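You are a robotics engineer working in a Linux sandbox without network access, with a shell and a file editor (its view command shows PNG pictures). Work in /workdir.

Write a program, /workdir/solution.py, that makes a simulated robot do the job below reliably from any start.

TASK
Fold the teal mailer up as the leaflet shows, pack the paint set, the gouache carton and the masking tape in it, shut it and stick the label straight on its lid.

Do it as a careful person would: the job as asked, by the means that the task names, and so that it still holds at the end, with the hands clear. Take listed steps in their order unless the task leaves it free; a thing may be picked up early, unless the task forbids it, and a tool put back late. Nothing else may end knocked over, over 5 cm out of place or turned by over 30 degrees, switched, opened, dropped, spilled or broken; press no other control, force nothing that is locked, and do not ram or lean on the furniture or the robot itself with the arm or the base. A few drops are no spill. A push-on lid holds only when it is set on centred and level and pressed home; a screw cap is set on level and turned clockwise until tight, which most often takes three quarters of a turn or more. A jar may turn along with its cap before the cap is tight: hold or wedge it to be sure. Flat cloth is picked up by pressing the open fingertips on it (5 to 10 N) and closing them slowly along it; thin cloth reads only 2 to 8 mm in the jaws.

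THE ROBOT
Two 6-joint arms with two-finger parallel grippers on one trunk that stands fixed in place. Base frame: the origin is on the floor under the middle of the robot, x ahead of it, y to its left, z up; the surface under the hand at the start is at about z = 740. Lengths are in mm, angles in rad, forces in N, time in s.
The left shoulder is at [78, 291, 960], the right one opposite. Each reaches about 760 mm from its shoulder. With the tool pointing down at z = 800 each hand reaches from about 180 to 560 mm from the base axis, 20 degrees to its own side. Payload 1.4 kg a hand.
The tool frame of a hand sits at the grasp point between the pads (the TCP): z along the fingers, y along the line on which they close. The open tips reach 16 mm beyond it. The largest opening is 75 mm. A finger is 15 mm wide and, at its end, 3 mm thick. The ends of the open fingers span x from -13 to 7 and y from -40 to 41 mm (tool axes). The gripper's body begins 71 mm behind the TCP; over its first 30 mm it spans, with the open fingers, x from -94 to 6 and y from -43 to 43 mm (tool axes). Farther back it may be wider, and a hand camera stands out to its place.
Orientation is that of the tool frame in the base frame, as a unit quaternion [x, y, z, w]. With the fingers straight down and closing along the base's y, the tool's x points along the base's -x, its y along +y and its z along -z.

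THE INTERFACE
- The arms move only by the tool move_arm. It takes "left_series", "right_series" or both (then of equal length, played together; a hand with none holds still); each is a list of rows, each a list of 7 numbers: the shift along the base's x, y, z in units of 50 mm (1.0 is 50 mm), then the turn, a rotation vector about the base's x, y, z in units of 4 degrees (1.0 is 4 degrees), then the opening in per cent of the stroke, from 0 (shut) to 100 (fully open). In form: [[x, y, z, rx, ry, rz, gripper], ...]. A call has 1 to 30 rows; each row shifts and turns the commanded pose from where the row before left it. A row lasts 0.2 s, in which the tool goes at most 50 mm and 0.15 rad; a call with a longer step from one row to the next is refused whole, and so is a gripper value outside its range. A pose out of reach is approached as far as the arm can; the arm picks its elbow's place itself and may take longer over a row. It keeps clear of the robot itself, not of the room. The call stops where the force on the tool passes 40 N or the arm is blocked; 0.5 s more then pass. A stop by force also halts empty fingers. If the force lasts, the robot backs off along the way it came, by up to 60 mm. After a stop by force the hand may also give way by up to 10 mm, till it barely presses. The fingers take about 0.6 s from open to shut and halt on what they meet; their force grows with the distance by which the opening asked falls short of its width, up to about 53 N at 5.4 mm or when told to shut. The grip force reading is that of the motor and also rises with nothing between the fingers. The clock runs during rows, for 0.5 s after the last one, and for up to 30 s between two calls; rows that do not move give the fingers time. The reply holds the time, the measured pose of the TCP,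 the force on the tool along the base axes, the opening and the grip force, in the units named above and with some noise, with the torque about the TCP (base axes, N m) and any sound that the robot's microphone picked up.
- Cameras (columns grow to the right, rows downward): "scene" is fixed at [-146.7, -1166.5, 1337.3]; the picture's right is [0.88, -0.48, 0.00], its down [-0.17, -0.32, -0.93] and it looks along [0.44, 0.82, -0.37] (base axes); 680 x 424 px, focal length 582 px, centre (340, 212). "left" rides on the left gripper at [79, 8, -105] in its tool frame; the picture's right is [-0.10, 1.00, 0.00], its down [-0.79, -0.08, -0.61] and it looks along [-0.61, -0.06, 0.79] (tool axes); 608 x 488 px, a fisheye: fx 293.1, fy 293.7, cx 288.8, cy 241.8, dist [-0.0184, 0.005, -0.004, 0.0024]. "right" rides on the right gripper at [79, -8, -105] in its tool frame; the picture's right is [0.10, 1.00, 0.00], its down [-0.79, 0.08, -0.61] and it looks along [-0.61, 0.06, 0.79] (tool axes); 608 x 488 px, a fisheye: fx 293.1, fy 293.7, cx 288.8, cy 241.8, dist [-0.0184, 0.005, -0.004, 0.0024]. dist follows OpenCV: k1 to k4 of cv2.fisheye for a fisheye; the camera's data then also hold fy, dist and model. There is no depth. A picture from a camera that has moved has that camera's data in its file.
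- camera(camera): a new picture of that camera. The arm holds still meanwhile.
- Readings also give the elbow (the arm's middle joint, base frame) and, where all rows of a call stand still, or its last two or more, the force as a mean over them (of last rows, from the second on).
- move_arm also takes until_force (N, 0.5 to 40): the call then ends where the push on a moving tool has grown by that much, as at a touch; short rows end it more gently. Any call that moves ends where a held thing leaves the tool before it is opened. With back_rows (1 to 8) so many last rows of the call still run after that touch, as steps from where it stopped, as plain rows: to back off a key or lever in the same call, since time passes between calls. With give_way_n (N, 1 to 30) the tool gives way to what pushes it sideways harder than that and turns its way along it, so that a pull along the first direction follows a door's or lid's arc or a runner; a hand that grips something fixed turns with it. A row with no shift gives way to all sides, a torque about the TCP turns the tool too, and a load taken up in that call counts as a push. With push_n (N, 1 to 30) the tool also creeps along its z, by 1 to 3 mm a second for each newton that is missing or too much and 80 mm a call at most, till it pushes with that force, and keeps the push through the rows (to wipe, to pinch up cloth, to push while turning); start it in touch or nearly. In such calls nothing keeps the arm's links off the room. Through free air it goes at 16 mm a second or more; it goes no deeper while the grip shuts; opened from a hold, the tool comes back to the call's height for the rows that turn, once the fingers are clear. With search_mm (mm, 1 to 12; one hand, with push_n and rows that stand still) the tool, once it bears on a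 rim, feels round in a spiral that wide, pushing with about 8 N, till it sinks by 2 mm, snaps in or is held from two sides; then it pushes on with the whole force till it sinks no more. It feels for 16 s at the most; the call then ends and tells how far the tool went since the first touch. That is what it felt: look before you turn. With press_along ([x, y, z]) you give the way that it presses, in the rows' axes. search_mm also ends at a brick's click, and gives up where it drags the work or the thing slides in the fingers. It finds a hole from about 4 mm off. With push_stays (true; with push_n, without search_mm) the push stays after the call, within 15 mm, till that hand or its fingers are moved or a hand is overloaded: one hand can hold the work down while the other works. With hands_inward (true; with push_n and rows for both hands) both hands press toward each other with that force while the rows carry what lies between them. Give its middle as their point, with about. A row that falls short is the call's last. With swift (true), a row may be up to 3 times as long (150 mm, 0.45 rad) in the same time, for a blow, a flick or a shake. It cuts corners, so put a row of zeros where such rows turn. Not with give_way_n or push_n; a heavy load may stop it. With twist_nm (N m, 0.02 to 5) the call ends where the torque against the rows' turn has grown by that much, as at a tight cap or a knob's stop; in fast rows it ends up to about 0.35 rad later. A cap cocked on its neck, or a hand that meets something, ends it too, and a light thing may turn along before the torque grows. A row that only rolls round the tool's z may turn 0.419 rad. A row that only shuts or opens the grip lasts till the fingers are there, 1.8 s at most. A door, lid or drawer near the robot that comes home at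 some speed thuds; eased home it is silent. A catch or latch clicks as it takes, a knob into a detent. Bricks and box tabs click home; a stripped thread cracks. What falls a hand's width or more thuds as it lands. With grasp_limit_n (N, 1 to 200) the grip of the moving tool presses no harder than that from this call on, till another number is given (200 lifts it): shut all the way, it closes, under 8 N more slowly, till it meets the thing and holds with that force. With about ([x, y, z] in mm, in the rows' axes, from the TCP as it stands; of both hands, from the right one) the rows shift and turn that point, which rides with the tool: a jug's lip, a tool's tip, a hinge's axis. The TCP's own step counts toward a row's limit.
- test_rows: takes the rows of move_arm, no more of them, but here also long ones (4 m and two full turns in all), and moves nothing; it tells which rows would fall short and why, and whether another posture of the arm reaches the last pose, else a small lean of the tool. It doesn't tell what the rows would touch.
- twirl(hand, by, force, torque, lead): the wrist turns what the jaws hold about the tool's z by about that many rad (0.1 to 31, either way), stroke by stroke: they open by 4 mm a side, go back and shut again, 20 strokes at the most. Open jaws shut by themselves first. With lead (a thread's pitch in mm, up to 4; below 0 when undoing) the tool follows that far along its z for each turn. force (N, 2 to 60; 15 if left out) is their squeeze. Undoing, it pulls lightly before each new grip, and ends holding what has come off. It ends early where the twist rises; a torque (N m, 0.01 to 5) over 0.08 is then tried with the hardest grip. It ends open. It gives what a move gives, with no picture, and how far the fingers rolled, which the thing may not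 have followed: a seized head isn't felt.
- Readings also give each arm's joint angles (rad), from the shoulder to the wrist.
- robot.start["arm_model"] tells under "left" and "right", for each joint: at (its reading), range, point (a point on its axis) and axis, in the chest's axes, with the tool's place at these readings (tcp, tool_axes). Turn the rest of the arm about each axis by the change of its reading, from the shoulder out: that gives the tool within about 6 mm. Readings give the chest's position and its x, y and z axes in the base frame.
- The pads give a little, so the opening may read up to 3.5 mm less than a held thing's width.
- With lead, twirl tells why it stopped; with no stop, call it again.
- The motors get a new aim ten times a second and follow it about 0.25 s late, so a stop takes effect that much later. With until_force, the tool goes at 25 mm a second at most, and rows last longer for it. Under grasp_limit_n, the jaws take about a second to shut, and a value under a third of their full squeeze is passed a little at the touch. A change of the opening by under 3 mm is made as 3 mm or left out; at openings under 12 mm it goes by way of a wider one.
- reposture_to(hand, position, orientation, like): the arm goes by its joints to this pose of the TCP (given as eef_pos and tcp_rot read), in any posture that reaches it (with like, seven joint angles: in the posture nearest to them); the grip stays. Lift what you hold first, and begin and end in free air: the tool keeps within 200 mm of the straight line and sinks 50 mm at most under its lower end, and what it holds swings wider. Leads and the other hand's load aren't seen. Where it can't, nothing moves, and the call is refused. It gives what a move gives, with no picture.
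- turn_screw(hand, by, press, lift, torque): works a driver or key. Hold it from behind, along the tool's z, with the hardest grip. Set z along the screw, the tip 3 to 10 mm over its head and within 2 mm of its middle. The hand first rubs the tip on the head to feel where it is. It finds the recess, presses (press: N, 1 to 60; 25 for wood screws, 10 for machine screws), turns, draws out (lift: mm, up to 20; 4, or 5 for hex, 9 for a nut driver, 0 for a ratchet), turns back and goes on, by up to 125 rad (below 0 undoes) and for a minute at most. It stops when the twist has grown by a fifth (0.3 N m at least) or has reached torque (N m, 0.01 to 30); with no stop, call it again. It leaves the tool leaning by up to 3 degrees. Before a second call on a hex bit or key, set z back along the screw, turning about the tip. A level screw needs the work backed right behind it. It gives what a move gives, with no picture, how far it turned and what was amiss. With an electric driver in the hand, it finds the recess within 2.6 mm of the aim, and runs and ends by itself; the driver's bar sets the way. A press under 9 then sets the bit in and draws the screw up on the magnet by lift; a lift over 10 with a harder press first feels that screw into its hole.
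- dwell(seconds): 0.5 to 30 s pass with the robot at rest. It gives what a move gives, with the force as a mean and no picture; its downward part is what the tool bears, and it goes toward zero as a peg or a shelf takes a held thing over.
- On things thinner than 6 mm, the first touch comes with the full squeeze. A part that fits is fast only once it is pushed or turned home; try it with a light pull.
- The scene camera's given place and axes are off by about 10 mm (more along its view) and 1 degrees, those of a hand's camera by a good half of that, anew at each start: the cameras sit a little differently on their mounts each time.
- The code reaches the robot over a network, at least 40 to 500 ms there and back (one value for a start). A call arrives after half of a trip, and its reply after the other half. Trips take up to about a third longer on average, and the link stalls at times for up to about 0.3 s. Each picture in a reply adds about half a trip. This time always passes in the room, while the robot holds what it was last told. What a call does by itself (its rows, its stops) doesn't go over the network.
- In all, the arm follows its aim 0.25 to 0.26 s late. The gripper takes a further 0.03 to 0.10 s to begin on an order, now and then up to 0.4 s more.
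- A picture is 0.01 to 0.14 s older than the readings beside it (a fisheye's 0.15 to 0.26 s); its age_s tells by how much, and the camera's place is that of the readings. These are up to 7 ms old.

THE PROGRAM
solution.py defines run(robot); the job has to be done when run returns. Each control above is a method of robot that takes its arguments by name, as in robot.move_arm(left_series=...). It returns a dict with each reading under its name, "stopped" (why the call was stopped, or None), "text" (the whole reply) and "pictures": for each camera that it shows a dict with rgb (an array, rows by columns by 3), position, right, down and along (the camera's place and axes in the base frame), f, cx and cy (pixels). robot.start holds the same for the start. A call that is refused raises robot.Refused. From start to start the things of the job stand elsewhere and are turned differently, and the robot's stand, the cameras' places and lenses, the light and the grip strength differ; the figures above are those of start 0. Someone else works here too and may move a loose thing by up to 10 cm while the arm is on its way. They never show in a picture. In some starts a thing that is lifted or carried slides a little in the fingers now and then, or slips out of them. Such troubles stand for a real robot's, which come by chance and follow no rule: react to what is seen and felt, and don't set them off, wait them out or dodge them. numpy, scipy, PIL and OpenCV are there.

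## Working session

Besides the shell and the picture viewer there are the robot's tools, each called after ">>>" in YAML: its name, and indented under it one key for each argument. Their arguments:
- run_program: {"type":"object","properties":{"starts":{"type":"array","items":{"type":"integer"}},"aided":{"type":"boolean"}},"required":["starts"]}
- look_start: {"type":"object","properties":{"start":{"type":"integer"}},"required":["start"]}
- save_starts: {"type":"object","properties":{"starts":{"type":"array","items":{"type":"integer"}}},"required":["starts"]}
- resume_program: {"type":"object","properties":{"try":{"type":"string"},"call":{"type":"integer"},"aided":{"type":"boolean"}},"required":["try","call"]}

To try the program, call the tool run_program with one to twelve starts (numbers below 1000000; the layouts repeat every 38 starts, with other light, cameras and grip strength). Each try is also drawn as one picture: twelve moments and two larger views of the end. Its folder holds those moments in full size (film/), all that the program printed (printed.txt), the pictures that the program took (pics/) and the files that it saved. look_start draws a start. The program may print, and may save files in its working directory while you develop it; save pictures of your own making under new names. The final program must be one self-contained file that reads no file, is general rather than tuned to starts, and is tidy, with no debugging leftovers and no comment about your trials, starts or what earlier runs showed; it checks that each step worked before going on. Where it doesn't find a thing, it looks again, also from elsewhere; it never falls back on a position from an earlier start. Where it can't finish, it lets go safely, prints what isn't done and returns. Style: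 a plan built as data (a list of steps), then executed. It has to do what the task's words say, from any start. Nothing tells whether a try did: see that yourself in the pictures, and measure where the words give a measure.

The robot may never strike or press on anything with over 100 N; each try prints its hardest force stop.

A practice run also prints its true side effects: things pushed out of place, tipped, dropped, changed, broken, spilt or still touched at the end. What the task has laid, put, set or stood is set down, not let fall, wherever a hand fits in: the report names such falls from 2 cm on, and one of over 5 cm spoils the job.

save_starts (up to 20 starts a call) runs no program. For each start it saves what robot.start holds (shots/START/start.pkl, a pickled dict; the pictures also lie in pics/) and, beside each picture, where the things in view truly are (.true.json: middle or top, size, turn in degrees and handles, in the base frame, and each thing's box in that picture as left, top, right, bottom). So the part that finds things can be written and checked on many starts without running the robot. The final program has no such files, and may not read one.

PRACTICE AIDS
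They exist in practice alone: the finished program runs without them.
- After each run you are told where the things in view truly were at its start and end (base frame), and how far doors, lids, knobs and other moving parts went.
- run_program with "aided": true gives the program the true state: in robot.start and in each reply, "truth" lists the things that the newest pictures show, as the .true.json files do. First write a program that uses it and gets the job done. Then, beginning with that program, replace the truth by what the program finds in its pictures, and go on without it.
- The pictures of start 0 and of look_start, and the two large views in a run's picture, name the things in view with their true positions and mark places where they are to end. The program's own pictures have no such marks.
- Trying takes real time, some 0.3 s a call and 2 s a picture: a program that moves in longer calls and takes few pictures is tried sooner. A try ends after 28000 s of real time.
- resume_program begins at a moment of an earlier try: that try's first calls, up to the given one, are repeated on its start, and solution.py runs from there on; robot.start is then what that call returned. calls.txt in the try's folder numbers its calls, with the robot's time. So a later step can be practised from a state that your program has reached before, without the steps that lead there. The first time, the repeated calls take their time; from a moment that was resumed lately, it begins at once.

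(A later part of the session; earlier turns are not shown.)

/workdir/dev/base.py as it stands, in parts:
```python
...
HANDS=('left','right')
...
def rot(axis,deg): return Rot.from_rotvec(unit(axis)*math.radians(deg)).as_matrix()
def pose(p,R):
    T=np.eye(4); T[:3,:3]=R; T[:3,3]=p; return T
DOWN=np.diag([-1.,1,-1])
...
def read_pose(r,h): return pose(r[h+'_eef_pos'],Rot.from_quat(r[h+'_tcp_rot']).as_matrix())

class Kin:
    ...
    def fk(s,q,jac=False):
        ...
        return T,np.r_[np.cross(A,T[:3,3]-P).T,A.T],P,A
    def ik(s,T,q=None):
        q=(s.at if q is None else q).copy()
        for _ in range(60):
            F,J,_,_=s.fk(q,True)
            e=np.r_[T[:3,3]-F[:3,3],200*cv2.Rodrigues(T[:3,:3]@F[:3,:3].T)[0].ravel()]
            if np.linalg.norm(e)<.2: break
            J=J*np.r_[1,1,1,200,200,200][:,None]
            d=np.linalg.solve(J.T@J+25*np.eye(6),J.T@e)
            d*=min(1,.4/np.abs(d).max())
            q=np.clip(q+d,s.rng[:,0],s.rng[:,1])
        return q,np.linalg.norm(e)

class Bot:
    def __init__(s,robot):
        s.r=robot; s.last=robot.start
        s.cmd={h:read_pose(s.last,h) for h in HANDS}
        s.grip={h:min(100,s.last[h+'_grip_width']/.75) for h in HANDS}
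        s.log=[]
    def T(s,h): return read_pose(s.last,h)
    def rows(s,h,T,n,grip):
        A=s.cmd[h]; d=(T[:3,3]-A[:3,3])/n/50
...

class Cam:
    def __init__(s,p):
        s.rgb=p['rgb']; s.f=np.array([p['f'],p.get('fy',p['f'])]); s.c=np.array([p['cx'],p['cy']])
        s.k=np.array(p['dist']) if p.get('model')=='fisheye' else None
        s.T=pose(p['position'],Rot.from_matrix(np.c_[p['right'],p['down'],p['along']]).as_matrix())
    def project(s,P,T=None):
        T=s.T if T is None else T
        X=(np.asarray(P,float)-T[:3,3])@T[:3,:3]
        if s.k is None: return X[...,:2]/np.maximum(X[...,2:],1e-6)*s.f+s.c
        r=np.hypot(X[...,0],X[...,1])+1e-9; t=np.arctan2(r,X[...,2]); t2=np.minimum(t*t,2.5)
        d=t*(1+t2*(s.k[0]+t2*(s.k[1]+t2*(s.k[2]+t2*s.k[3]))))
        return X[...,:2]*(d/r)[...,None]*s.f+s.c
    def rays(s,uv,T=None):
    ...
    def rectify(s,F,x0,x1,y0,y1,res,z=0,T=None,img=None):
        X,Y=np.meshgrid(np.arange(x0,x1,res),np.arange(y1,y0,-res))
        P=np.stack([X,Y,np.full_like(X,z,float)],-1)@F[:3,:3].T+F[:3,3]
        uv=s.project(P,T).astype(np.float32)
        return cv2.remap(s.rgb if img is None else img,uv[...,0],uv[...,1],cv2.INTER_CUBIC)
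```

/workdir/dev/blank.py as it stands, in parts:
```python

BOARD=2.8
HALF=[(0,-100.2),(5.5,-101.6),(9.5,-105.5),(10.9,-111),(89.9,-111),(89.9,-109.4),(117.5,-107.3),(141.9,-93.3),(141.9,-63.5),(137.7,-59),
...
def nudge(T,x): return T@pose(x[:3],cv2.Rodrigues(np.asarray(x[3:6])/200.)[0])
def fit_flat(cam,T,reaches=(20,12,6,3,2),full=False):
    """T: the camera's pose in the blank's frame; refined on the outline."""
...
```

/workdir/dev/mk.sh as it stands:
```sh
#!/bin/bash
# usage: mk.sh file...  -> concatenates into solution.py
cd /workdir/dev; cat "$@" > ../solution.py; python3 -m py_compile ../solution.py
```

```bash
cd /workdir; cat > /tmp/a.py <<'E'
import numpy as np, cv2
d='runs/004_start13/pics/'
import glob
f=sorted(glob.glob(d+'*right.png'))[5]
im=cv2.imread(f)
a=cv2.resize(im[190:270,165:235],None,fx=8,fy=8,interpolation=cv2.INTER_CUBIC); b=cv2.resize(im[190:270,330:400],None,fx=8,fy=8,interpolation=cv2.INTER_CUBIC)
cv2.imwrite('/tmp/m.png',(np.hstack([a,b])/255.)**.7*255)
E
python3 /tmp/a.py
cd dev; cat > rig.py <<'E'

from scipy.optimize import least_squares
TABLE=740.
JOINTS=[0,1,3,4,5,6]
inv=np.linalg.inv
def rotvec(R): return cv2.Rodrigues(np.ascontiguousarray(R))[0].ravel()
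def blend(A,B,t): return pose(A[:3,3]+(B[:3,3]-A[:3,3])*t,cv2.Rodrigues(rotvec(B[:3,:3]@A[:3,:3].T)*t)[0]@A[:3,:3])
def shifted(T,d): return pose(T[:3,3]+d,T[:3,:3])
def apply(T,P): return np.asarray(P,float)@T[:3,:3].T+T[:3,3]
class Trouble(Exception): pass

class Arm:
    def __init__(s,start,h):
        s.h=h; s.side=1 if h=='left' else -1; s.kin=Kin(start,h)
        s.offset=np.zeros(6); s.read(start)
        s.sent=s.seen.copy()
        s.mount0=inv(s.seen)@Cam(start['pictures'][h]).T; s.mount=s.mount0.copy()
        s.goal=s.now(); s.trim=np.zeros(6); s.grip=min(100.,s.width/.75)
    def read(s,r):
        s.seen=read_pose(r,s.h); s.q=np.array(r[s.h+'_joint angles'])[JOINTS]
        s.width=r[s.h+'_grip_width']; s.force=np.array(r[s.h+'_force'])
    def now(s): return s.kin.fk(s.q+s.offset)
    def solve(s,T,q):
        q,e=s.kin.ik(T,q,s.offset)
        return q,e
    def command(s,q): return s.kin.fk(q+s.trim)

class Rig:
    def __init__(s,robot):
        s.r=robot; s.last=robot.start; s.arm={h:Arm(robot.start,h) for h in HANDS}; s.views=[]; s.log=[]
    def take(s,r):
        s.last=r
        for a in s.arm.values(): a.read(r)
    def move(s,left=None,right=None,gl=None,gr=None,step=30,hold=0,**kw):
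        ways={h:list(T) if isinstance(T,list) else [T] for h,T in zip(HANDS,(left,right)) if T is not None}
        for h,g in zip(HANDS,(gl,gr)):
            if g is not None:
                s.arm[h].grip=g/.75; ways.setdefault(h,[s.arm[h].goal])
        n=max(map(len,ways.values()))
        dense={h:[] for h in ways}; at={h:s.arm[h].goal for h in ways}
        for k in range(n):
            to={h:w[min(k,len(w)-1)] for h,w in ways.items()}
            m=max(max(1,math.ceil(np.linalg.norm(to[h][:3,3]-at[h][:3,3])/step),math.ceil(np.linalg.norm(rotvec(to[h][:3,:3]@at[h][:3,:3].T))/min(.13,step/120))) for h in ways)
            for h in ways: dense[h]+=[blend(at[h],to[h],(i+1)/m) for i in range(m)]
            at=to
        rows={}; sent={}
        for h,way in dense.items():
            a=s.arm[h]; q=a.q.copy(); prev=a.sent; rows[h]=[]; sent[h]=[]
            for T in way+[way[-1]]*hold:
                q,e=a.solve(T,q)
                if e>3: raise Trouble(f'{h} hand cannot reach {T[:3,3].round()} {e:.0f} {q.round(2)}')
                C=a.command(q); d=C[:3,3]-prev[:3,3]; w=rotvec(C[:3,:3]@prev[:3,:3].T)
                if np.linalg.norm(d)<.1 and np.linalg.norm(w)<1e-3: d=w=np.zeros(3)
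                d=d*min(1,49.5/(np.linalg.norm(d)+1e-9)); w=w*min(1,.148/(np.linalg.norm(w)+1e-9))
                prev=pose(prev[:3,3]+d,cv2.Rodrigues(w)[0]@prev[:3,:3]); sent[h].append((prev,T))
                rows[h].append([*map(float,d/50),*map(float,np.degrees(w)/4),float(a.grip)])
        N=len(next(iter(rows.values())))
        for i in range(0,N,30):
            s.take(s.r.move_arm(**{h+'_series':v[i:i+30] for h,v in rows.items()},**kw))
            for h in ways: s.arm[h].sent,s.arm[h].goal=sent[h][min(i+30,N)-1]
            notes=[l for l in s.last['text'].split('\n') if 'out of reach' in l or 'short' in l]
            if s.last['stopped'] or notes:
                print('STOP',s.last['time'],s.last['stopped'],notes)
                for h in ways:
                    a=s.arm[h]; a.sent=a.seen.copy(); a.goal=a.now(); a.trim[:]=0
                return False
        return True
    def settle(s,*hands,tol=.8,tries=3):
        for _ in range(tries):
            off=[h for h in hands if np.linalg.norm(s.arm[h].now()[:3,3]-s.arm[h].goal[:3,3])>tol]
            if not off: return
            for h in off:
                a=s.arm[h]; a.trim+=a.solve(a.goal,a.q)[0]-a.q
            s.move(**{h:s.arm[h].goal for h in off},hold=1)
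    def look(s,h,name=None):
        r=s.r.camera(camera=h); c=Cam(r['pictures'][h]); c.hand=h; c.name=name
        if h!='scene':
            a=s.arm[h]; c.q=a.q.copy(); c.T=a.now()@a.mount; c.width=a.width
        c.tools={k:a.now() for k,a in s.arm.items()}; c.truth=r.get('truth')
        s.log.append(dict(c.__dict__))
        return c
    def show(s,tag,F=np.eye(4),hands=HANDS):
        for h in hands:
            a=s.arm[h]; T=inv(F)@a.now(); G=inv(F)@a.goal
            print(tag,h[0],s.last['time'],'p',T[:3,3].round(1),'err',(T[:3,3]-G[:3,3]).round(1),np.degrees(rotvec(T[:3,:3]@G[:3,:3].T)).round(1),'F',(F[:3,:3].T@a.force).round(1),'w',a.width)
    def save(s): pickle.dump(s.log,open('log.pkl','wb'))

def finger_tips(cam):
    """Pixels of the two open fingertips: the dark shapes' points farthest up the picture."""
    g=cam.rgb.astype(np.float32).max(2); out=[]
    for y in (-39,39):
        u,v=cam.project([7,y,16],cam.mount).round().astype(int)
        win=cv2.resize(g[v-28:v+29,u-28:u+29],None,fx=4,fy=4,interpolation=cv2.INTER_LINEAR)
        dark=np.percentile(win,3); bg=np.median(win[:40]); 
        n,lab,st,_=cv2.connectedComponentsWithStats(cv2.morphologyEx((win<(dark+bg)/2).astype(np.uint8),cv2.MORPH_OPEN,np.ones((7,7))))
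        k=[i for i in range(1,n) if st[i,1]+st[i,3]==len(win)]
        if not k: return None
        ys,xs=np.nonzero(lab==max(k,key=lambda i:st[i,4])); top=ys.min()
        out.append([(xs[ys<top+10].mean()+.5)/4-.5+u-28,(top)/4-.5+v-28])
    return np.array(out)

def calibrate(rig,views,F):
    """views: (hand, joint readings, camera pose in the blank's frame, tip pixels, cam)."""
    def unpack(p):
        return F@pose([p[0],p[1],0],rot([0,0,1],p[2])),{h:(np.radians(p[3+12*i:9+12*i]),nudge(rig.arm[h].mount0,p[9+12*i:15+12*i])) for i,h in enumerate(HANDS)}
    def res(p):
        B,m=unpack(p); r=[]
        for h,q,T,tips,cam in views:
            A=rig.arm[h].kin.fk(q+m[h][0]); C=B@T@inv(m[h][1])
            r+=[*(A[:3,3]-C[:3,3])/.8,*rotvec(A[:3,:3]@C[:3,:3].T)*200/.6]
        for h in HANDS:
            v=[x for x in views if x[0]==h and x[3] is not None]
            if v and TIPS is not None: r+=[*(v[0][4].project(TIPS,m[h][1])-np.median([x[3] for x in v],0)).ravel()/.5]
        return np.r_[r,p[:3]/[30,30,10],p[3:]/np.tile([.5,.6,.5,2,2,2,4,4,4,1.5,1.5,1.5],2)]
    o=least_squares(res,np.zeros(27),loss='soft_l1',f_scale=2.)
    B,m=unpack(o.x)
    for h in HANDS:
        a=rig.arm[h]; a.offset,a.mount=m[h]; a.goal=a.kin.fk(a.kin.ik(a.sent,a.q)[0]-a.trim+a.offset)
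    print('cal',o.x.round(1),'rms',np.sqrt(np.mean(o.fun[:6*len(views)]**2)).round(2))
    return B
TIPS=None
def reachable(a,T,margin=.05):
    q,e=a.solve(T,a.kin.at); return e<.5 and np.min(np.minimum(q-a.kin.rng[:,0],a.kin.rng[:,1]-q))>margin
def survey(rig,F):
    views=[]; c=apply(F,[0,50,0])
    for h in HANDS:
        a=rig.arm[h]; o=HANDS[h=='left']
        az=math.degrees(math.atan2(c[1]-a.side*300,c[0]-60))
        first=True
        for rad,lat,z,out,roll,yaw in ((-40,0,900,0,0,0),(-20,-70,840,15,25,-50),(-90,0,850,0,0,0),(0,70,840,15,-25,50),(30,0,830,25,0,0)):
            for back in range(0,200,20):
                T=pose(np.r_[c[:2],z]+rot([0,0,1],az)@[rad-back,lat,0],rot([0,0,1],az)@rot([0,1,0],-out)@rot([1,0,0],roll)@rot([0,0,1],yaw)@DOWN)
                if reachable(a,T,.12): break
            rig.move(**{h:T},**({o:pose([250,-a.side*380,980],DOWN)} if first else {}),hold=1,step=45); first=False
            cam=rig.look(h,'cal'); cam.mount=a.mount
            Tc,n,e=fit_flat(cam,inv(F)@cam.T,(40,30,20,12,6,3,2))
            if n>90 and e<.35: views.append((h,cam.q,Tc,finger_tips(cam),cam))
        print(h,[v[3].round(1).tolist() for v in views if v[0]==h and v[3] is not None])
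    return calibrate(rig,views,F)
def thing(r,n): return next((t for t in r['truth'] if t['name']==n),None)
def true_frame(r):
    m=thing(r,'teal mailer'); return pose(m['centre'][:2]+[TABLE],rot([0,0,1],m['yaw']))
E
python3 - <<'E'
s=open('/workdir/dev/base.py').read()
s=s.replace("def ik(s,T,q=None):","def ik(s,T,q=None,offset=0):").replace("F,J,_,_=s.fk(q,True)","F,J,_,_=s.fk(q+offset,True)").replace("np.linalg.norm(e)<.2","np.linalg.norm(e)<.02")
i=s.index('class Bot'); j=s.index('class Cam')
open('/workdir/dev/base.py','w').write(s[:i]+s[j:])
E
cat > e3.py <<'E'
def run(robot):
    g=Rig(robot); F=survey(g,true_frame(robot.start)); print(F.round(2))
    pickle.dump((F,{h:(a.offset,a.mount) for h,a in g.arm.items()}),open('cal.pkl','wb'))
    Z=[0,0,1]
    g.move(right=pose([400,-120,860],DOWN),left=pose([380,200,900],rot(Z,-90)@rot([0,1,0],-0)@DOWN),gl=0)
    g.move(left=pose([400,60,850],rot(Z,-90)@rot([0,1,0],-35)@DOWN),hold=1); g.look('left','side')
    g.move(right=pose([400,-110,860],rot(Z,90)@DOWN),left=pose([400,130,850],rot(Z,-90)@rot([0,1,0],-35)@DOWN),hold=1); g.look('left','front')
    g.move(gr=0,hold=3); g.look('left','front')
    g.move(right=pose([400,-100,860],rot(Z,0)@DOWN),hold=1);g.move(left=pose([400,40,830],rot(Z,-90)@rot([0,1,0],-35)@DOWN),hold=1); g.look('left','side')
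    g.move(left=pose([400,140,830],rot(Z,-90)@rot([0,1,0],-45)@DOWN),hold=1); g.look('left','side')
    # stiffness: press on the base
    for z in (20,8,4,0,-4,-8,-12):
        g.move(right=pose(apply(F,[40,0,16+z]),DOWN),hold=2,step=10)
        if z==20: g.settle('right')
        g.show(f'z{z}',F,['right'])
    g.look('left','press')
    g.move(right=pose(apply(F,[40,0,100]),DOWN))
    g.save()
E
./mk.sh base.py blank.py rig.py e3.py
```

```text
[ WARN:0@0.047] global loadsave.cpp:1063 imwrite_ Unsupported depth image for selected encoder is fallbacked to CV_8U.
```

>>> run_program:
  starts: [13]
  aided: true

```text
start 13: the program ran to its end; ended at 67 s after 44 calls; force stops 0; side effects: none; picture: runs/005_start13/film.png
truly, at the start (base frame, mm): teal mailer middle [388.0, -89.0, 741.0], turned -87.0 degrees; paint set middle [575.0, 148.0, 750.0], turned 70.0 degrees; teal mailer inside top [392.0, -88.0, 743.0], turned -87.0 degrees; gouache carton middle [302.0, 331.0, 751.0], turned -3.0 degrees; masking tape middle [435.0, 272.0, 749.0], turned -115.0 degrees; label middle [300.0, -432.0, 815.0], turned -77.0 degrees; teal mailer right outer wall middle [394.0, -209.0, 741.0], turned to -0.0 degrees (shut 90.0, open 0.0); teal mailer right front ear middle [311.0, -208.0, 741.0], turned to -0.0 degrees (shut 90.0, open 0.0); teal mailer right wall top middle [396.0, -240.0, 741.0], turned to 0.0 degrees (shut 90.0, open 0.0); teal mailer front wall middle [304.0, -93.0, 741.0], turned to 0.0 degrees (shut 90.0, open 0.0); teal mailer right inner wall middle [398.0, -271.0, 741.0], turned to 0.0 degrees (shut 90.0, open 0.0); teal mailer right back ear middle [476.0, -199.0, 741.0], turned to 0.0 degrees (shut 90.0,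 open 0.0); teal mailer back wall middle [472.0, -84.0, 741.0], turned to -0.0 degrees (shut 90.0, open 0.0); teal mailer left front ear middle [299.0, 22.0, 741.0], turned to -0.0 degrees (shut 90.0, open 0.0); teal mailer left outer wall middle [381.0, 32.0, 741.0], turned to -0.0 degrees (shut 90.0, open 0.0); teal mailer right lid wing middle [561.0, -181.0, 741.0], turned to 0.0 degrees (shut 90.0, open 0.0)
truly, at the end (base frame, mm): teal mailer middle [388.0, -89.0, 741.0], turned -87.0 degrees; paint set middle [575.0, 148.0, 750.0], turned 70.0 degrees; teal mailer inside top [392.0, -88.0, 743.0], turned -87.0 degrees; gouache carton middle [302.0, 331.0, 751.0], turned -3.0 degrees; masking tape middle [435.0, 272.0, 749.0], turned -115.0 degrees; label middle [300.0, -432.0, 815.0], turned -77.0 degrees; teal mailer left inner wall middle [378.0, 93.0, 741.0], turned to -0.0 degrees (shut 90.0, open 0.0); teal mailer left wall top middle [380.0, 63.0, 742.0], turned to -0.0 degrees (shut 90.0, open 0.0); teal mailer right outer wall middle [394.0, -209.0, 742.0], turned to 0.0 degrees (shut 90.0, open 0.0); teal mailer front wall middle [304.0, -93.0, 742.0], turned to 0.0 degrees (shut 90.0, open 0.0); teal mailer left outer wall middle [381.0, 32.0, 742.0], turned to 0.0 degrees (shut 90.0, open 0.0); teal mailer back wall middle [472.0, -84.0, 741.0], turned to -0.0 degrees (shut 90.0, open 0.0); teal mailer right front ear middle [311.0, -208.0, 742.0], turned to 0.0 degrees (shut 90.0, open 0.0); teal mailer left back ear middle [464.0, 30.0, 742.0], turned to 0.0 degrees (shut 90.0, open 0.0); teal mailer right wall top middle [396.0, -240.0, 742.0], turned to -0.0 degrees (shut 90.0, open 0.0); teal mailer right back ear middle [476.0, -199.0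, 742.0], turned to 0.0 degrees (shut 90.0, open 0.0)
truly, parts that move: teal mailer right outer wall turns from 90 (shut) to 0 (open) degrees: -0 at the start, -0 to -0 on the way, 0 at the end; teal mailer right front ear turns from 90 (shut) to 0 (open) degrees: -0 at the start, -0 to -0 on the way, 0 at the end; teal mailer right wall top turns from 90 (shut) to 0 (open) degrees: 0 at the start, 0 to 0 on the way, -0 at the end; teal mailer front wall turns from 90 (shut) to 0 (open) degrees: 0 at the start, 0 to 0 on the way, 0 at the end; teal mailer right inner wall turns from 90 (shut) to 0 (open) degrees: 0 at the start, 0 to 0 on the way, 0 at the end; teal mailer right back ear turns from 90 (shut) to 0 (open) degrees: 0 at the start, 0 to 0 on the way, 0 at the end; teal mailer back wall turns from 90 (shut) to 0 (open) degrees: -0 at the start, -0 to -0 on the way, -0 at the end; teal mailer left front ear turns from 90 (shut) to 0 (open) degrees: -0 at the start, -0 to -0 on the way, -0 at the end
left [[[208.5, 207.8], [359.7, 195.0]], [[208.7, 207.5], [359.7, 195.2]], [[208.6, 208.0], [359.7, 194.8]], [[208.9, 208.0], [359.4, 194.5]], [[208.6, 207.8], [359.8, 195.0]]]
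right [[[205.0, 203.5], [365.8, 218.2]], [[205.6, 202.8], [365.6, 218.2]], [[204.9, 203.2], [365.6, 218.2]], [[205.1, 203.2], [365.8, 217.8]], [[205.0, 203.5], [365.7, 219.0]]]
cal [-3.4 -3.7  0.6 -0.6  0.5 -0.1  1.5  0.7  0.2  2.   4.7 -5.7  1.3 -0.3
 -0.5  0.1  0.4  0.3 -0.6  0.   1.4  6.  -1.4 -1.4  0.6 -1.  -1. ] rms 1.01
[[ 6.0000e-02  1.0000e+00  0.0000e+00  3.8412e+02]
 [-1.0000e+00  6.0000e-02  0.0000e+00 -8.5840e+01]
 [ 0.0000e+00  0.0000e+00  1.0000e+00  7.4000e+02]
 [ 0.0000e+00  0.0000e+00  0.0000e+00  1.0000e+00]]
z20 r 57.1 p [40.3  0.4 35.3] err [ 0.3  0.4 -0.7] [ 0.1  0.1 -0.1] F [-2.1  3.8 -1. ] w 0.0
z8 r 58.6 p [40.1  1.9 26.9] err [0.1 1.9 2.9] [ 0.5  0.1 -0.1] F [ 0.8 -0.3  0.5] w 0.0
z4 r 60.0 p [40.4  1.3 22.4] err [0.4 1.3 2.4] [ 0.3  0.  -0.1] F [0.5 0.4 0.5] w 0.0
z0 r 61.3 p [39.5  1.4 19.3] err [-0.5  1.4  3.3] [0.5 0.1 0. ] F [-0.2  0.6  0.3] w 0.0
z-4 r 62.6 p [39.3  1.9 16.5] err [-0.7  1.9  4.5] [0.5 0.1 0. ] F [-0.4 -0.1  2.5] w 0.0
z-8 r 63.9 p [40.2  1.8 15.8] err [0.2 1.8 7.8] [ 0.4  0.1 -0.1] F [-0.6 -0.1  3.8] w 0.0
z-12 r 65.2 p [40.2  1.8 15.8] err [ 0.2  1.8 11.8] [ 0.4  0.1 -0.1] F [ 0.9 -0.2  4.9] w 0.0
```

View /tmp/m.png

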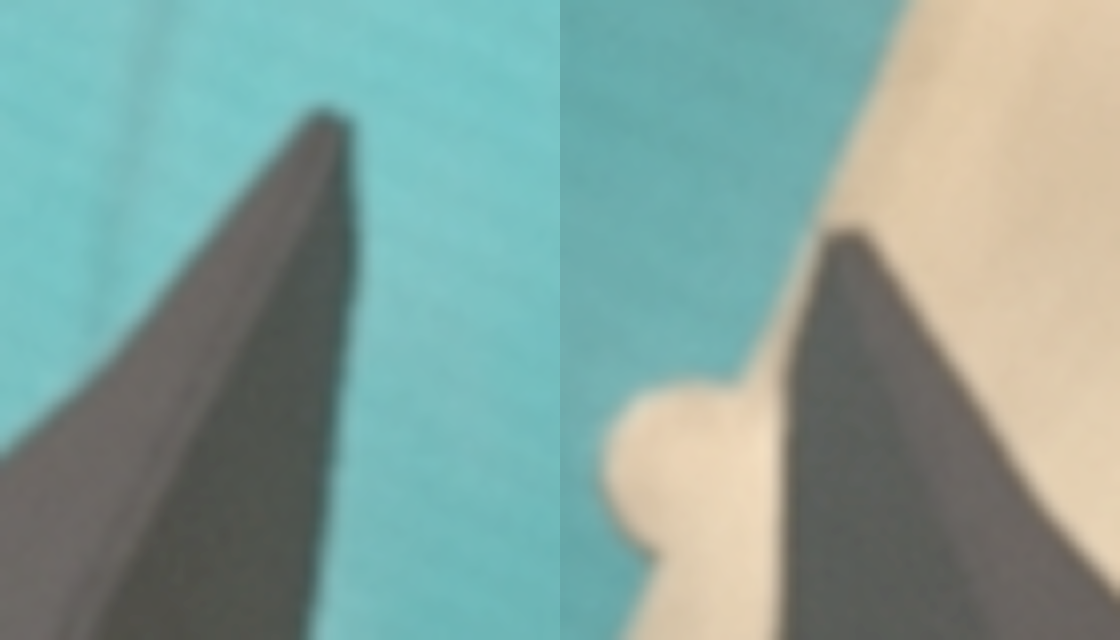

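```bash
cd /workdir; cat > dev/lib.py <<'E'
for _f in ('base','blank','rig'): exec(open(f'/workdir/dev/{_f}.py').read())
import glob
np.set_printoptions(precision=1,suppress=True,linewidth=200)
def load(run):
    d=sorted(glob.glob(f'/workdir/runs/{run}*'))[-1]
    out=[]
    for x in pickle.load(open(d+'/log.pkl','rb')):
        c=Cam.__new__(Cam); c.__dict__.update(x); out.append(c)
    return out
def sheet(ims,n,fn='/tmp/m.png',rgb=True):
    H=max(i.shape[0] for i in ims); W=max(i.shape[1] for i in ims)
    ims=[cv2.copyMakeBorder(np.ascontiguousarray(i),0,H-i.shape[0],0,W-i.shape[1],0) for i in ims]
    while len(ims)%n: ims.append(ims[0]*0)
    m=np.vstack([np.hstack(ims[i:i+n]) for i in range(0,len(ims),n)])
    cv2.imwrite(fn,m[...,::-1] if rgb else m)
E
cat > /tmp/a.py <<'E'
exec(open('/workdir/dev/lib.py').read())
L=[c for c in load('005') if c.name!='cal']
ims=[]
for c in L[:5]:
    T=c.tools['right']
    if c.name=='side':
        # plane y = inner face nearest
        F=T@pose([0,0,0],np.c_[[1,0,0],[0,0,-1],[0,1,0]]); z=c is L[0] and 37.5 or 0
    else:
        F=T@pose([0,0,0],np.c_[[0,1,0],[0,0,-1],[-1,0,0]]); z=-7 if (inv(T)@c.T)[0,3]>0 else 0
    print(c.name,(inv(T)@c.T)[:3,3])
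    im=c.rectify(F,-120,110,-30,150,1/3,z=z); im=((im/255.)**.5*255).astype(np.uint8)
    for x in range(-120,110,10):
        for y in range(-30,150,10): cv2.circle(im,((x+120)*3,(150-y)*3),2 if x%50==0 and y%50==0 else 1,(255,0,0),-1)
    ims.append(im)
sheet([ims[0],ims[1],ims[3],ims[4]],2)
E
python3 /tmp/a.py
```

```text
side [-11.1 308.8 -40.8]
front [-368.5   -6.6  -40. ]
front [-368.5   -6.9  -40. ]
side [-11.3 269.6 -22.6]
side [-10.9 374.2   4.2]
```

View /tmp/m.png

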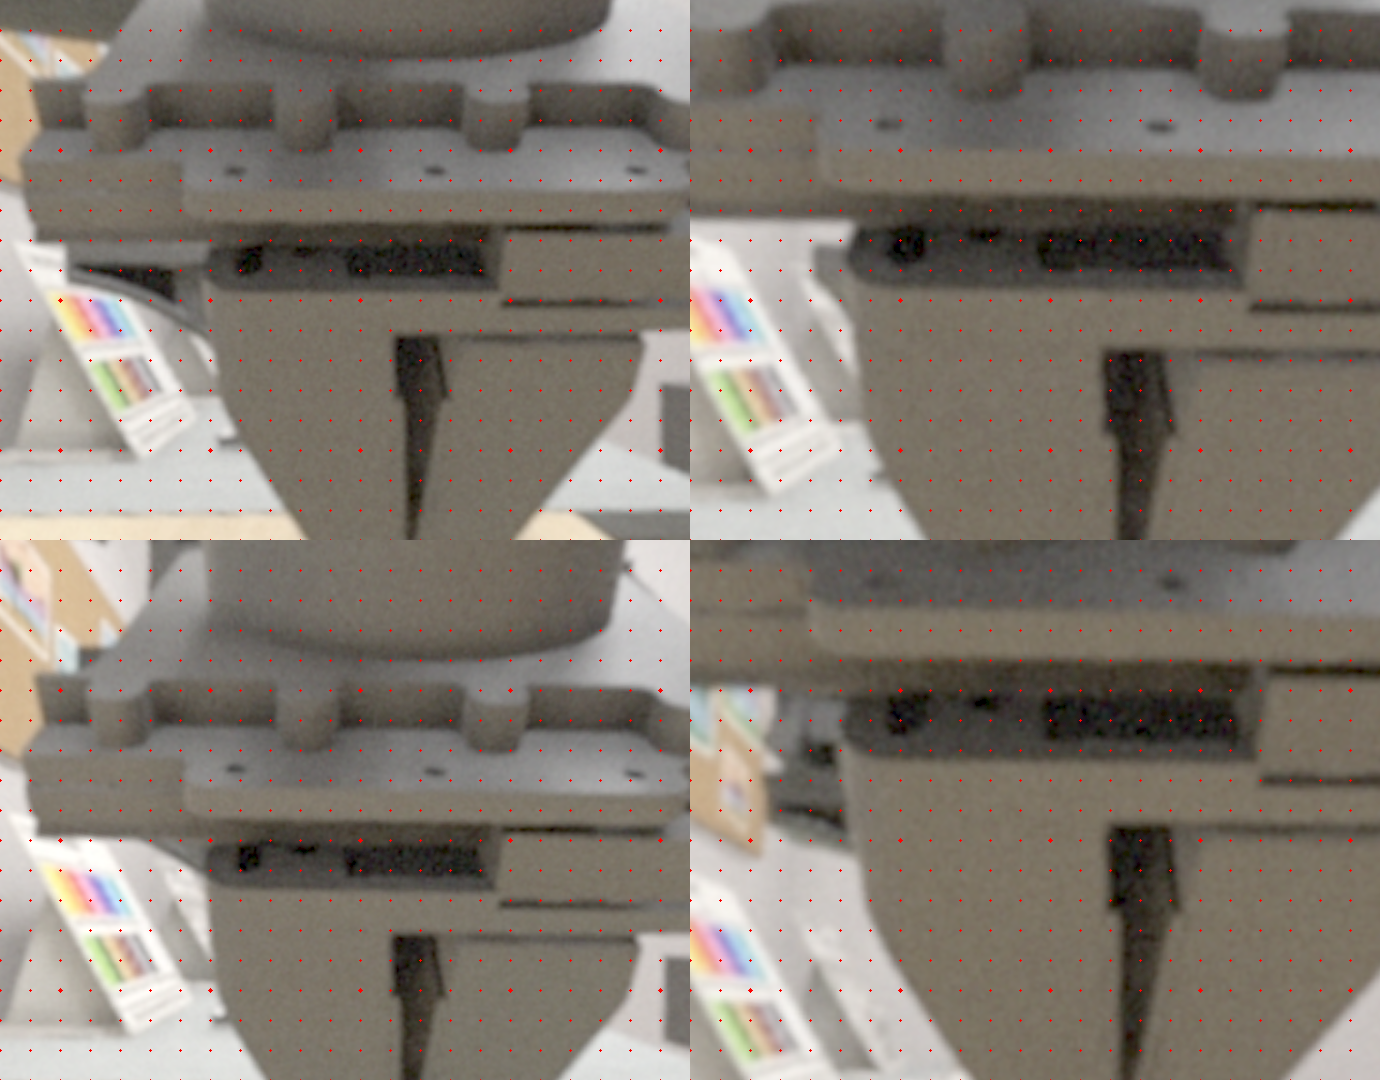

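```bash
cd /workdir/dev; sed -i 's/^BOARD=2.8/BOARD=3./' blank.py
cat > /tmp/a.py <<'E'
exec(open('/workdir/dev/lib.py').read())
# nominal tip position from the start pictures (mount errors average out)
A={h:[] for h in HANDS}
for s in range(38):
    st=pickle.load(open(f'/workdir/shots/{s}/start.pkl','rb'))
    for h in HANDS:
        c=Cam(st['pictures'][h]); c.mount=inv(read_pose(st,h))@c.T
        t=finger_tips(c)
        if t is None: continue
        v=c.rays(t,c.mount); 
        # intersect with plane z=16
        P=c.mount[:3,3]+v*((16-c.mount[2,3])/v[:,2])[:,None]
        A[h].append(np.r_[P[0,:2],P[1,:2],c.mount[:3,3],c.f,c.c])
for h in HANDS:
    a=np.array(A[h]); print(h,len(a),np.median(a,0),a.std(0))
E
python3 /tmp/a.py
cat > e3.py <<'E'
def run(robot):
    g=Rig(robot); F,m=pickle.load(open('/workdir/runs/005_start13/cal.pkl','rb'))
    for h,a in g.arm.items(): a.offset,a.mount=m[h]; a.goal=a.now()
    Z=[0,0,1]
    g.move(right=pose([400,-200,900],DOWN),left=pose([400,200,980],rot(Z,-60)@rot([0,1,0],-40)@DOWN))
    g.move(left=pose([400,-20,990],rot(Z,-90)@rot([0,1,0],-70)@DOWN),hold=1); g.look('left','side')
    g.move(gr=0,hold=3); g.look('left','side')
    g.move(right=pose([400,-200,900],rot(Z,-80)@DOWN),gr=75,hold=1); g.look('left','front')
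    g.move(gr=0,hold=3); g.look('left','front')
    g.save()
E
./mk.sh base.py blank.py rig.py e3.py
```

```text
left 38 [   5.7  -41.6    4.5   38.8   79.1    7.4 -106.6  293.1  293.7  288.8  241.8] [5.5 5.4 4.1 3.8 0.3 0.2 0.3 0.  0.  0.  0. ]
right 38 [   5.8  -41.7    5.9   37.8   78.5   -9.1 -105.8  293.1  293.7  288.8  241.8] [6.  4.5 5.2 3.9 0.4 0.1 0.6 0.  0.  0.  0. ]
```

>>> resume_program:
  try: "005_start13"
  call: 21
  aided: true

```text
start 13: the program crashed; ended at 35 s after 0 calls; force stops 0; side effects: none; picture: runs/006_start13/film.png
truly, at the start (base frame, mm): teal mailer middle [388.0, -89.0, 741.0], turned -87.0 degrees; paint set middle [575.0, 148.0, 750.0], turned 70.0 degrees; teal mailer inside top [392.0, -88.0, 743.0], turned -87.0 degrees; gouache carton middle [302.0, 331.0, 751.0], turned -3.0 degrees; masking tape middle [435.0, 272.0, 749.0], turned -115.0 degrees; label middle [300.0, -432.0, 815.0], turned -77.0 degrees; teal mailer right outer wall middle [394.0, -209.0, 741.0], turned to -0.0 degrees (shut 90.0, open 0.0); teal mailer right front ear middle [311.0, -208.0, 741.0], turned to -0.0 degrees (shut 90.0, open 0.0); teal mailer right wall top middle [396.0, -240.0, 741.0], turned to 0.0 degrees (shut 90.0, open 0.0); teal mailer front wall middle [304.0, -93.0, 741.0], turned to 0.0 degrees (shut 90.0, open 0.0); teal mailer right inner wall middle [398.0, -271.0, 741.0], turned to 0.0 degrees (shut 90.0, open 0.0); teal mailer right back ear middle [476.0, -199.0, 741.0], turned to 0.0 degrees (shut 90.0, open 0.0); teal mailer back wall middle [472.0, -84.0, 741.0], turned to -0.0 degrees (shut 90.0, open 0.0); teal mailer left front ear middle [299.0, 22.0, 741.0], turned to -0.0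 degrees (shut 90.0, open 0.0); teal mailer left outer wall middle [381.0, 32.0, 741.0], turned to -0.0 degrees (shut 90.0, open 0.0); teal mailer right lid wing middle [561.0, -181.0, 741.0], turned to 0.0 degrees (shut 90.0, open 0.0)
truly, at the end (base frame, mm): teal mailer middle [388.0, -89.0, 741.0], turned -87.0 degrees; paint set middle [575.0, 148.0, 750.0], turned 70.0 degrees; teal mailer inside top [392.0, -88.0, 743.0], turned -87.0 degrees; gouache carton middle [302.0, 331.0, 751.0], turned -3.0 degrees; masking tape middle [435.0, 272.0, 749.0], turned -115.0 degrees; label middle [300.0, -432.0, 815.0], turned -77.0 degrees; teal mailer back wall middle [472.0, -84.0, 741.0], turned to -0.0 degrees (shut 90.0, open 0.0); teal mailer right outer wall middle [394.0, -209.0, 741.0], turned to -0.0 degrees (shut 90.0, open 0.0); teal mailer front wall middle [304.0, -93.0, 741.0], turned to 0.0 degrees (shut 90.0, open 0.0); teal mailer right back ear middle [476.0, -199.0, 741.0], turned to 0.0 degrees (shut 90.0, open 0.0); teal mailer right wall top middle [396.0, -240.0, 741.0], turned to 0.0 degrees (shut 90.0, open 0.0); teal mailer right front ear middle [311.0, -208.0, 741.0], turned to -0.0 degrees (shut 90.0, open 0.0); teal mailer left inner wall middle [378.0, 93.0, 741.0], turned to 0.0 degrees (shut 90.0, open 0.0); teal mailer right inner wall middle [398.0, -271.0, 741.0], turned to 0.0 degrees (shut 90.0, open 0.0); teal mailer left outer wall middle [381.0, 32.0, 741.0], turned to -0.0 degrees (shut 90.0, open 0.0); teal mailer lid middle [554.0, -80.0, 741.0], turned to -0.0 degrees (shut 90.0, open 0.0)
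truly, parts that move: teal mailer right outer wall turns from 90 (shut) to 0 (open) degrees: -0 at the start, -0 to -0 on the way, -0 at the end; teal mailer right front ear turns from 90 (shut) to 0 (open) degrees: -0 at the start, -0 to -0 on the way, -0 at the end; teal mailer right wall top turns from 90 (shut) to 0 (open) degrees: 0 at the start, 0 to 0 on the way, 0 at the end; teal mailer front wall turns from 90 (shut) to 0 (open) degrees: 0 at the start, 0 to 0 on the way, 0 at the end; teal mailer right inner wall turns from 90 (shut) to 0 (open) degrees: 0 at the start, 0 to 0 on the way, 0 at the end; teal mailer right back ear turns from 90 (shut) to 0 (open) degrees: 0 at the start, 0 to 0 on the way, 0 at the end; teal mailer back wall turns from 90 (shut) to 0 (open) degrees: -0 at the start, -0 to -0 on the way, -0 at the end; teal mailer left front ear turns from 90 (shut) to 0 (open) degrees: -0 at the start, -0 to -0 on the way, -0 at the end
Traceback (most recent call last):
  File "solution.py", line 275, in run
    g=Rig(robot); F,m=pickle.load(open('/workdir/runs/005_start13/cal.pkl','rb'))
  File "solution.py", line 161, in __init__
    s.r=robot; s.last=robot.start; s.arm={h:Arm(robot.start,h) for h in HANDS}; s.views=[]; s.log=[]
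                                            ~~~^^^^^^^^^^^^^^^
  File "solution.py", line 148, in __init__
    s.mount0=inv(s.seen)@Cam(start['pictures'][h]).T; s.mount=s.mount0.copy()
                             ~~~~~~~~~~~~~~~~~^^^
KeyError: 'left'
```

```bash
cd /workdir; cat > /tmp/b.py <<'E'
exec(open('/workdir/dev/lib.py').read())
np.set_printoptions(precision=2)
out=pickle.load(open('/tmp/cal.pkl','rb'))
S=[]
for run,(st,F,D) in out.items():
  for h in HANDS:
    K=Kin(st,h); d=[x for x in D if x[0]==h and x[5]>100]
    X0=np.mean([np.linalg.inv(x[2])@x[3].T for x in d],0); X0[:3,:3]=Rot.from_matrix(X0[:3,:3]).as_matrix()
    Q=np.array([x[1] for x in d]); dQ=np.sign(np.diff(np.r_[[K.at],Q],axis=0))
    tips=[]
    for x in d:
        x[3].mount=X0; t=finger_tips(x[3])
        if t is not None: tips.append(t)
        x[4][:]=fit_flat(x[3],x[4],(3,2))[0]
    tips=np.array(tips); print(h,np.median(tips,0).ravel(),tips.std(0).ravel())
    S.append((K,F,d,X0,dQ,np.median(tips,0)))
def res(P):
    r=[]; tip=np.array([[P[0],-P[1]+P[3],P[2]],[P[0]+P[4],P[1]+P[3],P[2]]])
    for i,(K,F,d,X0,dQ,tips) in enumerate(S):
        p=P[5+16*i:21+16*i]; X=nudge(X0,p[:6]); FF=F@pose([p[6],p[7],0],rot([0,0,1],p[8]))
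        for x,dq in zip(d,dQ):
            q=x[1]+np.radians(p[9:15]); q[0]+=np.radians(p[15])*dq[0]
            A=K.fk(q); B=FF@x[4]@np.linalg.inv(X)
            r+=[*(A[:3,3]-B[:3,3])/.7,*(rotvec(A[:3,:3]@B[:3,:3].T)*200/.55)]
        r+=[*(d[0][3].project(tip,X)-tips).ravel()/.4,*(p[:6]/[4,4,4,2,2,2]),*(p[6:9]/[10,10,2]),*(p[9:15]/[.5,.6,.5,2,2,2])]
    return np.array(r)
o=least_squares(res,np.r_[5,39.5,16,0,0,np.zeros(64)],loss='soft_l1',f_scale=2.)
print(o.x[:5],np.sqrt(np.diag(np.linalg.inv(o.jac.T@o.jac)))[:5]); print(o.x[5:].reshape(4,16))
E
python3 /tmp/b.py
```

```text
left [208.76 207.75 359.7  195.  ] [7.02 5.22 0.14 0.34]
right [205.01 203.25 365.63 218.25] [0.12 0.32 4.85 4.6 ]
left [217.17 205.75 368.61 193.75] [4.93 4.44 1.83 0.52]
right [201.31 208.   361.17 221.  ] [0.21 0.21 1.2  4.13]
[ 6.24 38.96 12.91  0.43 -0.39] [1.69 0.9  2.83 0.28 0.41]
[[ 3.92  6.82 -5.77  0.96 -1.14 -0.02 -1.65 -5.76  0.27 -0.06  0.38  0.36  1.38  1.05  0.56 -0.14]
 [ 3.64 -0.12  0.9  -0.24 -0.1  -1.41 -2.   -0.84  0.05 -0.05  0.18  0.42 -0.35  0.18  1.8  -0.13]
 [-1.5   4.47 -6.23 -2.84  0.04  0.21  3.83  3.88 -1.02 -0.09  0.56  0.17 -1.84 -2.64 -4.53 -0.12]
 [ 4.89 -1.62  0.5   0.22  0.98  0.94  1.82  2.73 -0.33  0.05  0.03  0.49 -0.89  1.64  0.56 -0.15]]
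```

```bash
cd /workdir/dev; python3 - <<'E'
s=open('rig.py').read()
s=s.replace("TIPS=None","TIPS=np.array([[5.5,-39,15],[5.5,39.6,15]])")
s=s.replace("""        s.last=r
        for a""","""        s.last=r; s.calls+=1; s.truth=r.get('truth')
        for a""").replace("s.views=[]; s.log=[]","s.calls=0; s.log=[]")
s=s.replace("r=s.r.camera(camera=h); c=","r=s.r.camera(camera=h); s.calls+=1; s.truth=r.get('truth'); c=")
s=s.replace("    def save(s)","""    def ck(s,name):
        d={k:v for k,v in s.__dict__.items() if k not in ('r','log','arm')}
        d['arm']={h:dict(a.__dict__,kin=a.kin.__dict__) for h,a in s.arm.items()}
        pickle.dump(d,open(f'ck_{name}.pkl','wb')); print('CK',name,s.calls)
    def ang(s,tag='',F=None):
        o=[]
        for t in s.truth or []:
            n=t['name'].replace('teal mailer ','')
            if 'now' in t and abs(t['now'])>.5: o.append(''.join(w[0] for w in n.split())+f"={t['now']:.0f}")
            if n=='teal mailer': o.append(f"@{[int(c) for c in t['centre']]} {t['yaw']:.0f} t{t['tilt']}")
        print(tag,s.last['time'],' '.join(sorted(o)))
    def save(s)""")
s+='''
def resume(robot,run,name):
    import glob
    d=pickle.load(open(glob.glob(f'/workdir/runs/{run}_*/ck_{name}.pkl')[0],'rb'))
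    g=Rig.__new__(Rig); g.__dict__.update(d); g.r=robot; g.log=[]; g.arm={}
    for h,x in d['arm'].items():
        a=Arm.__new__(Arm); a.__dict__.update(x); a.kin=Kin.__new__(Kin); a.kin.__dict__.update(x['kin']); g.arm[h]=a
    return g
'''
open('rig.py','w').write(s)
E
cat > e3.py <<'E'
def run(robot):
    g=Rig(robot); F=g.F=survey(g,true_frame(robot.start)); g.ck('cal')
    Z=[0,0,1]
    g.move(right=pose([400,-200,900],DOWN),left=pose([400,200,980],rot(Z,-60)@rot([0,1,0],-40)@DOWN))
    g.move(left=pose([400,-20,990],rot(Z,-90)@rot([0,1,0],-70)@DOWN),hold=1); g.look('left','side')
    g.move(gr=0,hold=3); g.look('left','side')
    g.move(right=pose([400,-200,900],rot(Z,-80)@DOWN),gr=75,hold=1); g.look('left','front')
    g.move(gr=0,hold=3); g.look('left','front')
    g.save()
E
./mk.sh base.py blank.py rig.py e3.py
```

```text
(no output)
```

>>> run_program:
  starts: [13]
  aided: true

```text
start 13: the program ran to its end; ended at 45 s after 29 calls; force stops 0; side effects: none; picture: runs/007_start13/film.png
truly, at the start (base frame, mm): teal mailer middle [388.0, -89.0, 741.0], turned -87.0 degrees; paint set middle [575.0, 148.0, 750.0], turned 70.0 degrees; teal mailer inside top [392.0, -88.0, 743.0], turned -87.0 degrees; gouache carton middle [302.0, 331.0, 751.0], turned -3.0 degrees; masking tape middle [435.0, 272.0, 749.0], turned -115.0 degrees; label middle [300.0, -432.0, 815.0], turned -77.0 degrees; teal mailer right outer wall middle [394.0, -209.0, 741.0], turned to -0.0 degrees (shut 90.0, open 0.0); teal mailer right front ear middle [311.0, -208.0, 741.0], turned to -0.0 degrees (shut 90.0, open 0.0); teal mailer right wall top middle [396.0, -240.0, 741.0], turned to 0.0 degrees (shut 90.0, open 0.0); teal mailer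 front wall middle [304.0, -93.0, 741.0], turned to 0.0 degrees (shut 90.0, open 0.0); teal mailer right inner wall middle [398.0, -271.0, 741.0], turned to 0.0 degrees (shut 90.0, open 0.0); teal mailer right back ear middle [476.0, -199.0, 741.0], turned to 0.0 degrees (shut 90.0, open 0.0); teal mailer back wall middle [472.0, -84.0, 741.0], turned to -0.0 degrees (shut 90.0, open 0.0); teal mailer left front ear middle [299.0, 22.0, 741.0], turned to -0.0 degrees (shut 90.0, open 0.0); teal mailer left outer wall middle [381.0, 32.0, 741.0], turned to -0.0 degrees (shut 90.0, open 0.0); teal mailer right lid wing middle [561.0, -181.0, 741.0], turned to 0.0 degrees (shut 90.0, open 0.0)
truly, at the end (base frame, mm): teal mailer middle [388.0, -89.0, 741.0], turned -87.0 degrees; paint set middle [575.0, 148.0, 750.0], turned 70.0 degrees; teal mailer inside top [392.0, -88.0, 743.0], turned -87.0 degrees; gouache carton middle [302.0, 331.0, 751.0], turned -3.0 degrees; masking tape middle [435.0, 272.0, 749.0], turned -115.0 degrees; label middle [300.0, -432.0, 815.0], turned -77.0 degrees; teal mailer right outer wall middle [394.0, -209.0, 741.0], turned to -0.0 degrees (shut 90.0, open 0.0); teal mailer right wall top middle [396.0, -240.0, 741.0], turned to 0.0 degrees (shut 90.0, open 0.0); teal mailer right inner wall middle [398.0, -271.0, 741.0], turned to 0.0 degrees (shut 90.0, open 0.0); teal mailer right back ear middle [476.0, -199.0, 741.0], turned to 0.0 degrees (shut 90.0, open 0.0); teal mailer right front ear middle [311.0, -208.0, 741.0], turned to -0.0 degrees (shut 90.0, open 0.0); teal mailer back wall middle [472.0, -84.0, 741.0], turned to -0.0 degrees (shut 90.0, open 0.0); teal mailer front wall middle [304.0, -93.0, 741.0], turned to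 0.0 degrees (shut 90.0, open 0.0); teal mailer right lid wing middle [561.0, -181.0, 741.0], turned to 0.0 degrees (shut 90.0, open 0.0); teal mailer lid middle [554.0, -80.0, 741.0], turned to -0.0 degrees (shut 90.0, open 0.0); label feeder middle [349.0, -421.0, 777.0], turned -77.0 degrees
truly, parts that move: teal mailer right outer wall turns from 90 (shut) to 0 (open) degrees: -0 at the start, -0 to -0 on the way, -0 at the end; teal mailer right front ear turns from 90 (shut) to 0 (open) degrees: -0 at the start, -0 to -0 on the way, -0 at the end; teal mailer right wall top turns from 90 (shut) to 0 (open) degrees: 0 at the start, 0 to 0 on the way, 0 at the end; teal mailer front wall turns from 90 (shut) to 0 (open) degrees: 0 at the start, 0 to 0 on the way, 0 at the end; teal mailer right inner wall turns from 90 (shut) to 0 (open) degrees: 0 at the start, 0 to 0 on the way, 0 at the end; teal mailer right back ear turns from 90 (shut) to 0 (open) degrees: 0 at the start, 0 to 0 on the way, 0 at the end; teal mailer back wall turns from 90 (shut) to 0 (open) degrees: -0 at the start, -0 to -0 on the way, -0 at the end; teal mailer left front ear turns from 90 (shut) to 0 (open) degrees: -0 at the start, -0 to -0 on the way, -0 at the end
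left [[[208.5, 207.8], [359.7, 195.0]], [[208.7, 207.5], [359.7, 195.2]], [[208.6, 208.0], [359.7, 195.0]], [[208.9, 208.0], [359.3, 194.2]], [[208.6, 207.8], [359.8, 195.0]]]
right [[[205.0, 203.2], [365.7, 218.2]], [[205.5, 202.5], [365.6, 218.2]], [[205.0, 203.2], [365.7, 218.2]], [[205.0, 203.2], [365.8, 217.8]], [[204.9, 203.5], [365.8, 219.2]]]
cal [-3.9 -1.8  0.6 -0.8  0.4  0.2  1.4  0.4  0.   2.8  6.1 -5.2  1.3  0.3
  0.1  0.2  0.1  0.3 -0.2 -0.2  1.8  4.  -0.6  1.8  0.  -0.8 -2.5] rms 1.16
CK cal 20
```

```bash
cd /workdir; cat > /tmp/a.py <<'E'
exec(open('/workdir/dev/lib.py').read())
L=[c for c in load('007') if c.name!='cal']
ims=[]
for i,c in enumerate(L[:4]):
    T=c.tools['right']
    if c.name=='side':
        F=T@pose([0,0,0],np.c_[[1,0,0],[0,0,-1],[0,1,0]]); z=37.5 if i==0 else 0
    else:
        F=T@pose([0,0,0],np.c_[[0,1,0],[0,0,-1],[-1,0,0]]); z=-5
    print(c.name,(inv(T)@c.T)[:3,3])
    im=c.rectify(F,-120,110,-30,150,1/3,z=z); im=((im/255.)**.5*255).astype(np.uint8)
    for x in range(-120,110,10):
        for y in range(-30,150,10): cv2.circle(im,((x+120)*3,(150-y)*3),2 if x%50==0 and y%50==0 else 1,(255,0,0),-1)
    ims.append(im)
sheet(ims,2)
E
python3 /tmp/a.py
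```

```text
side [-10.3 314.  -61.6]
side [ -8.6 314.4 -59.6]
front [308.7  65.6 -58.5]
front [308.5  64.2 -58.1]
```

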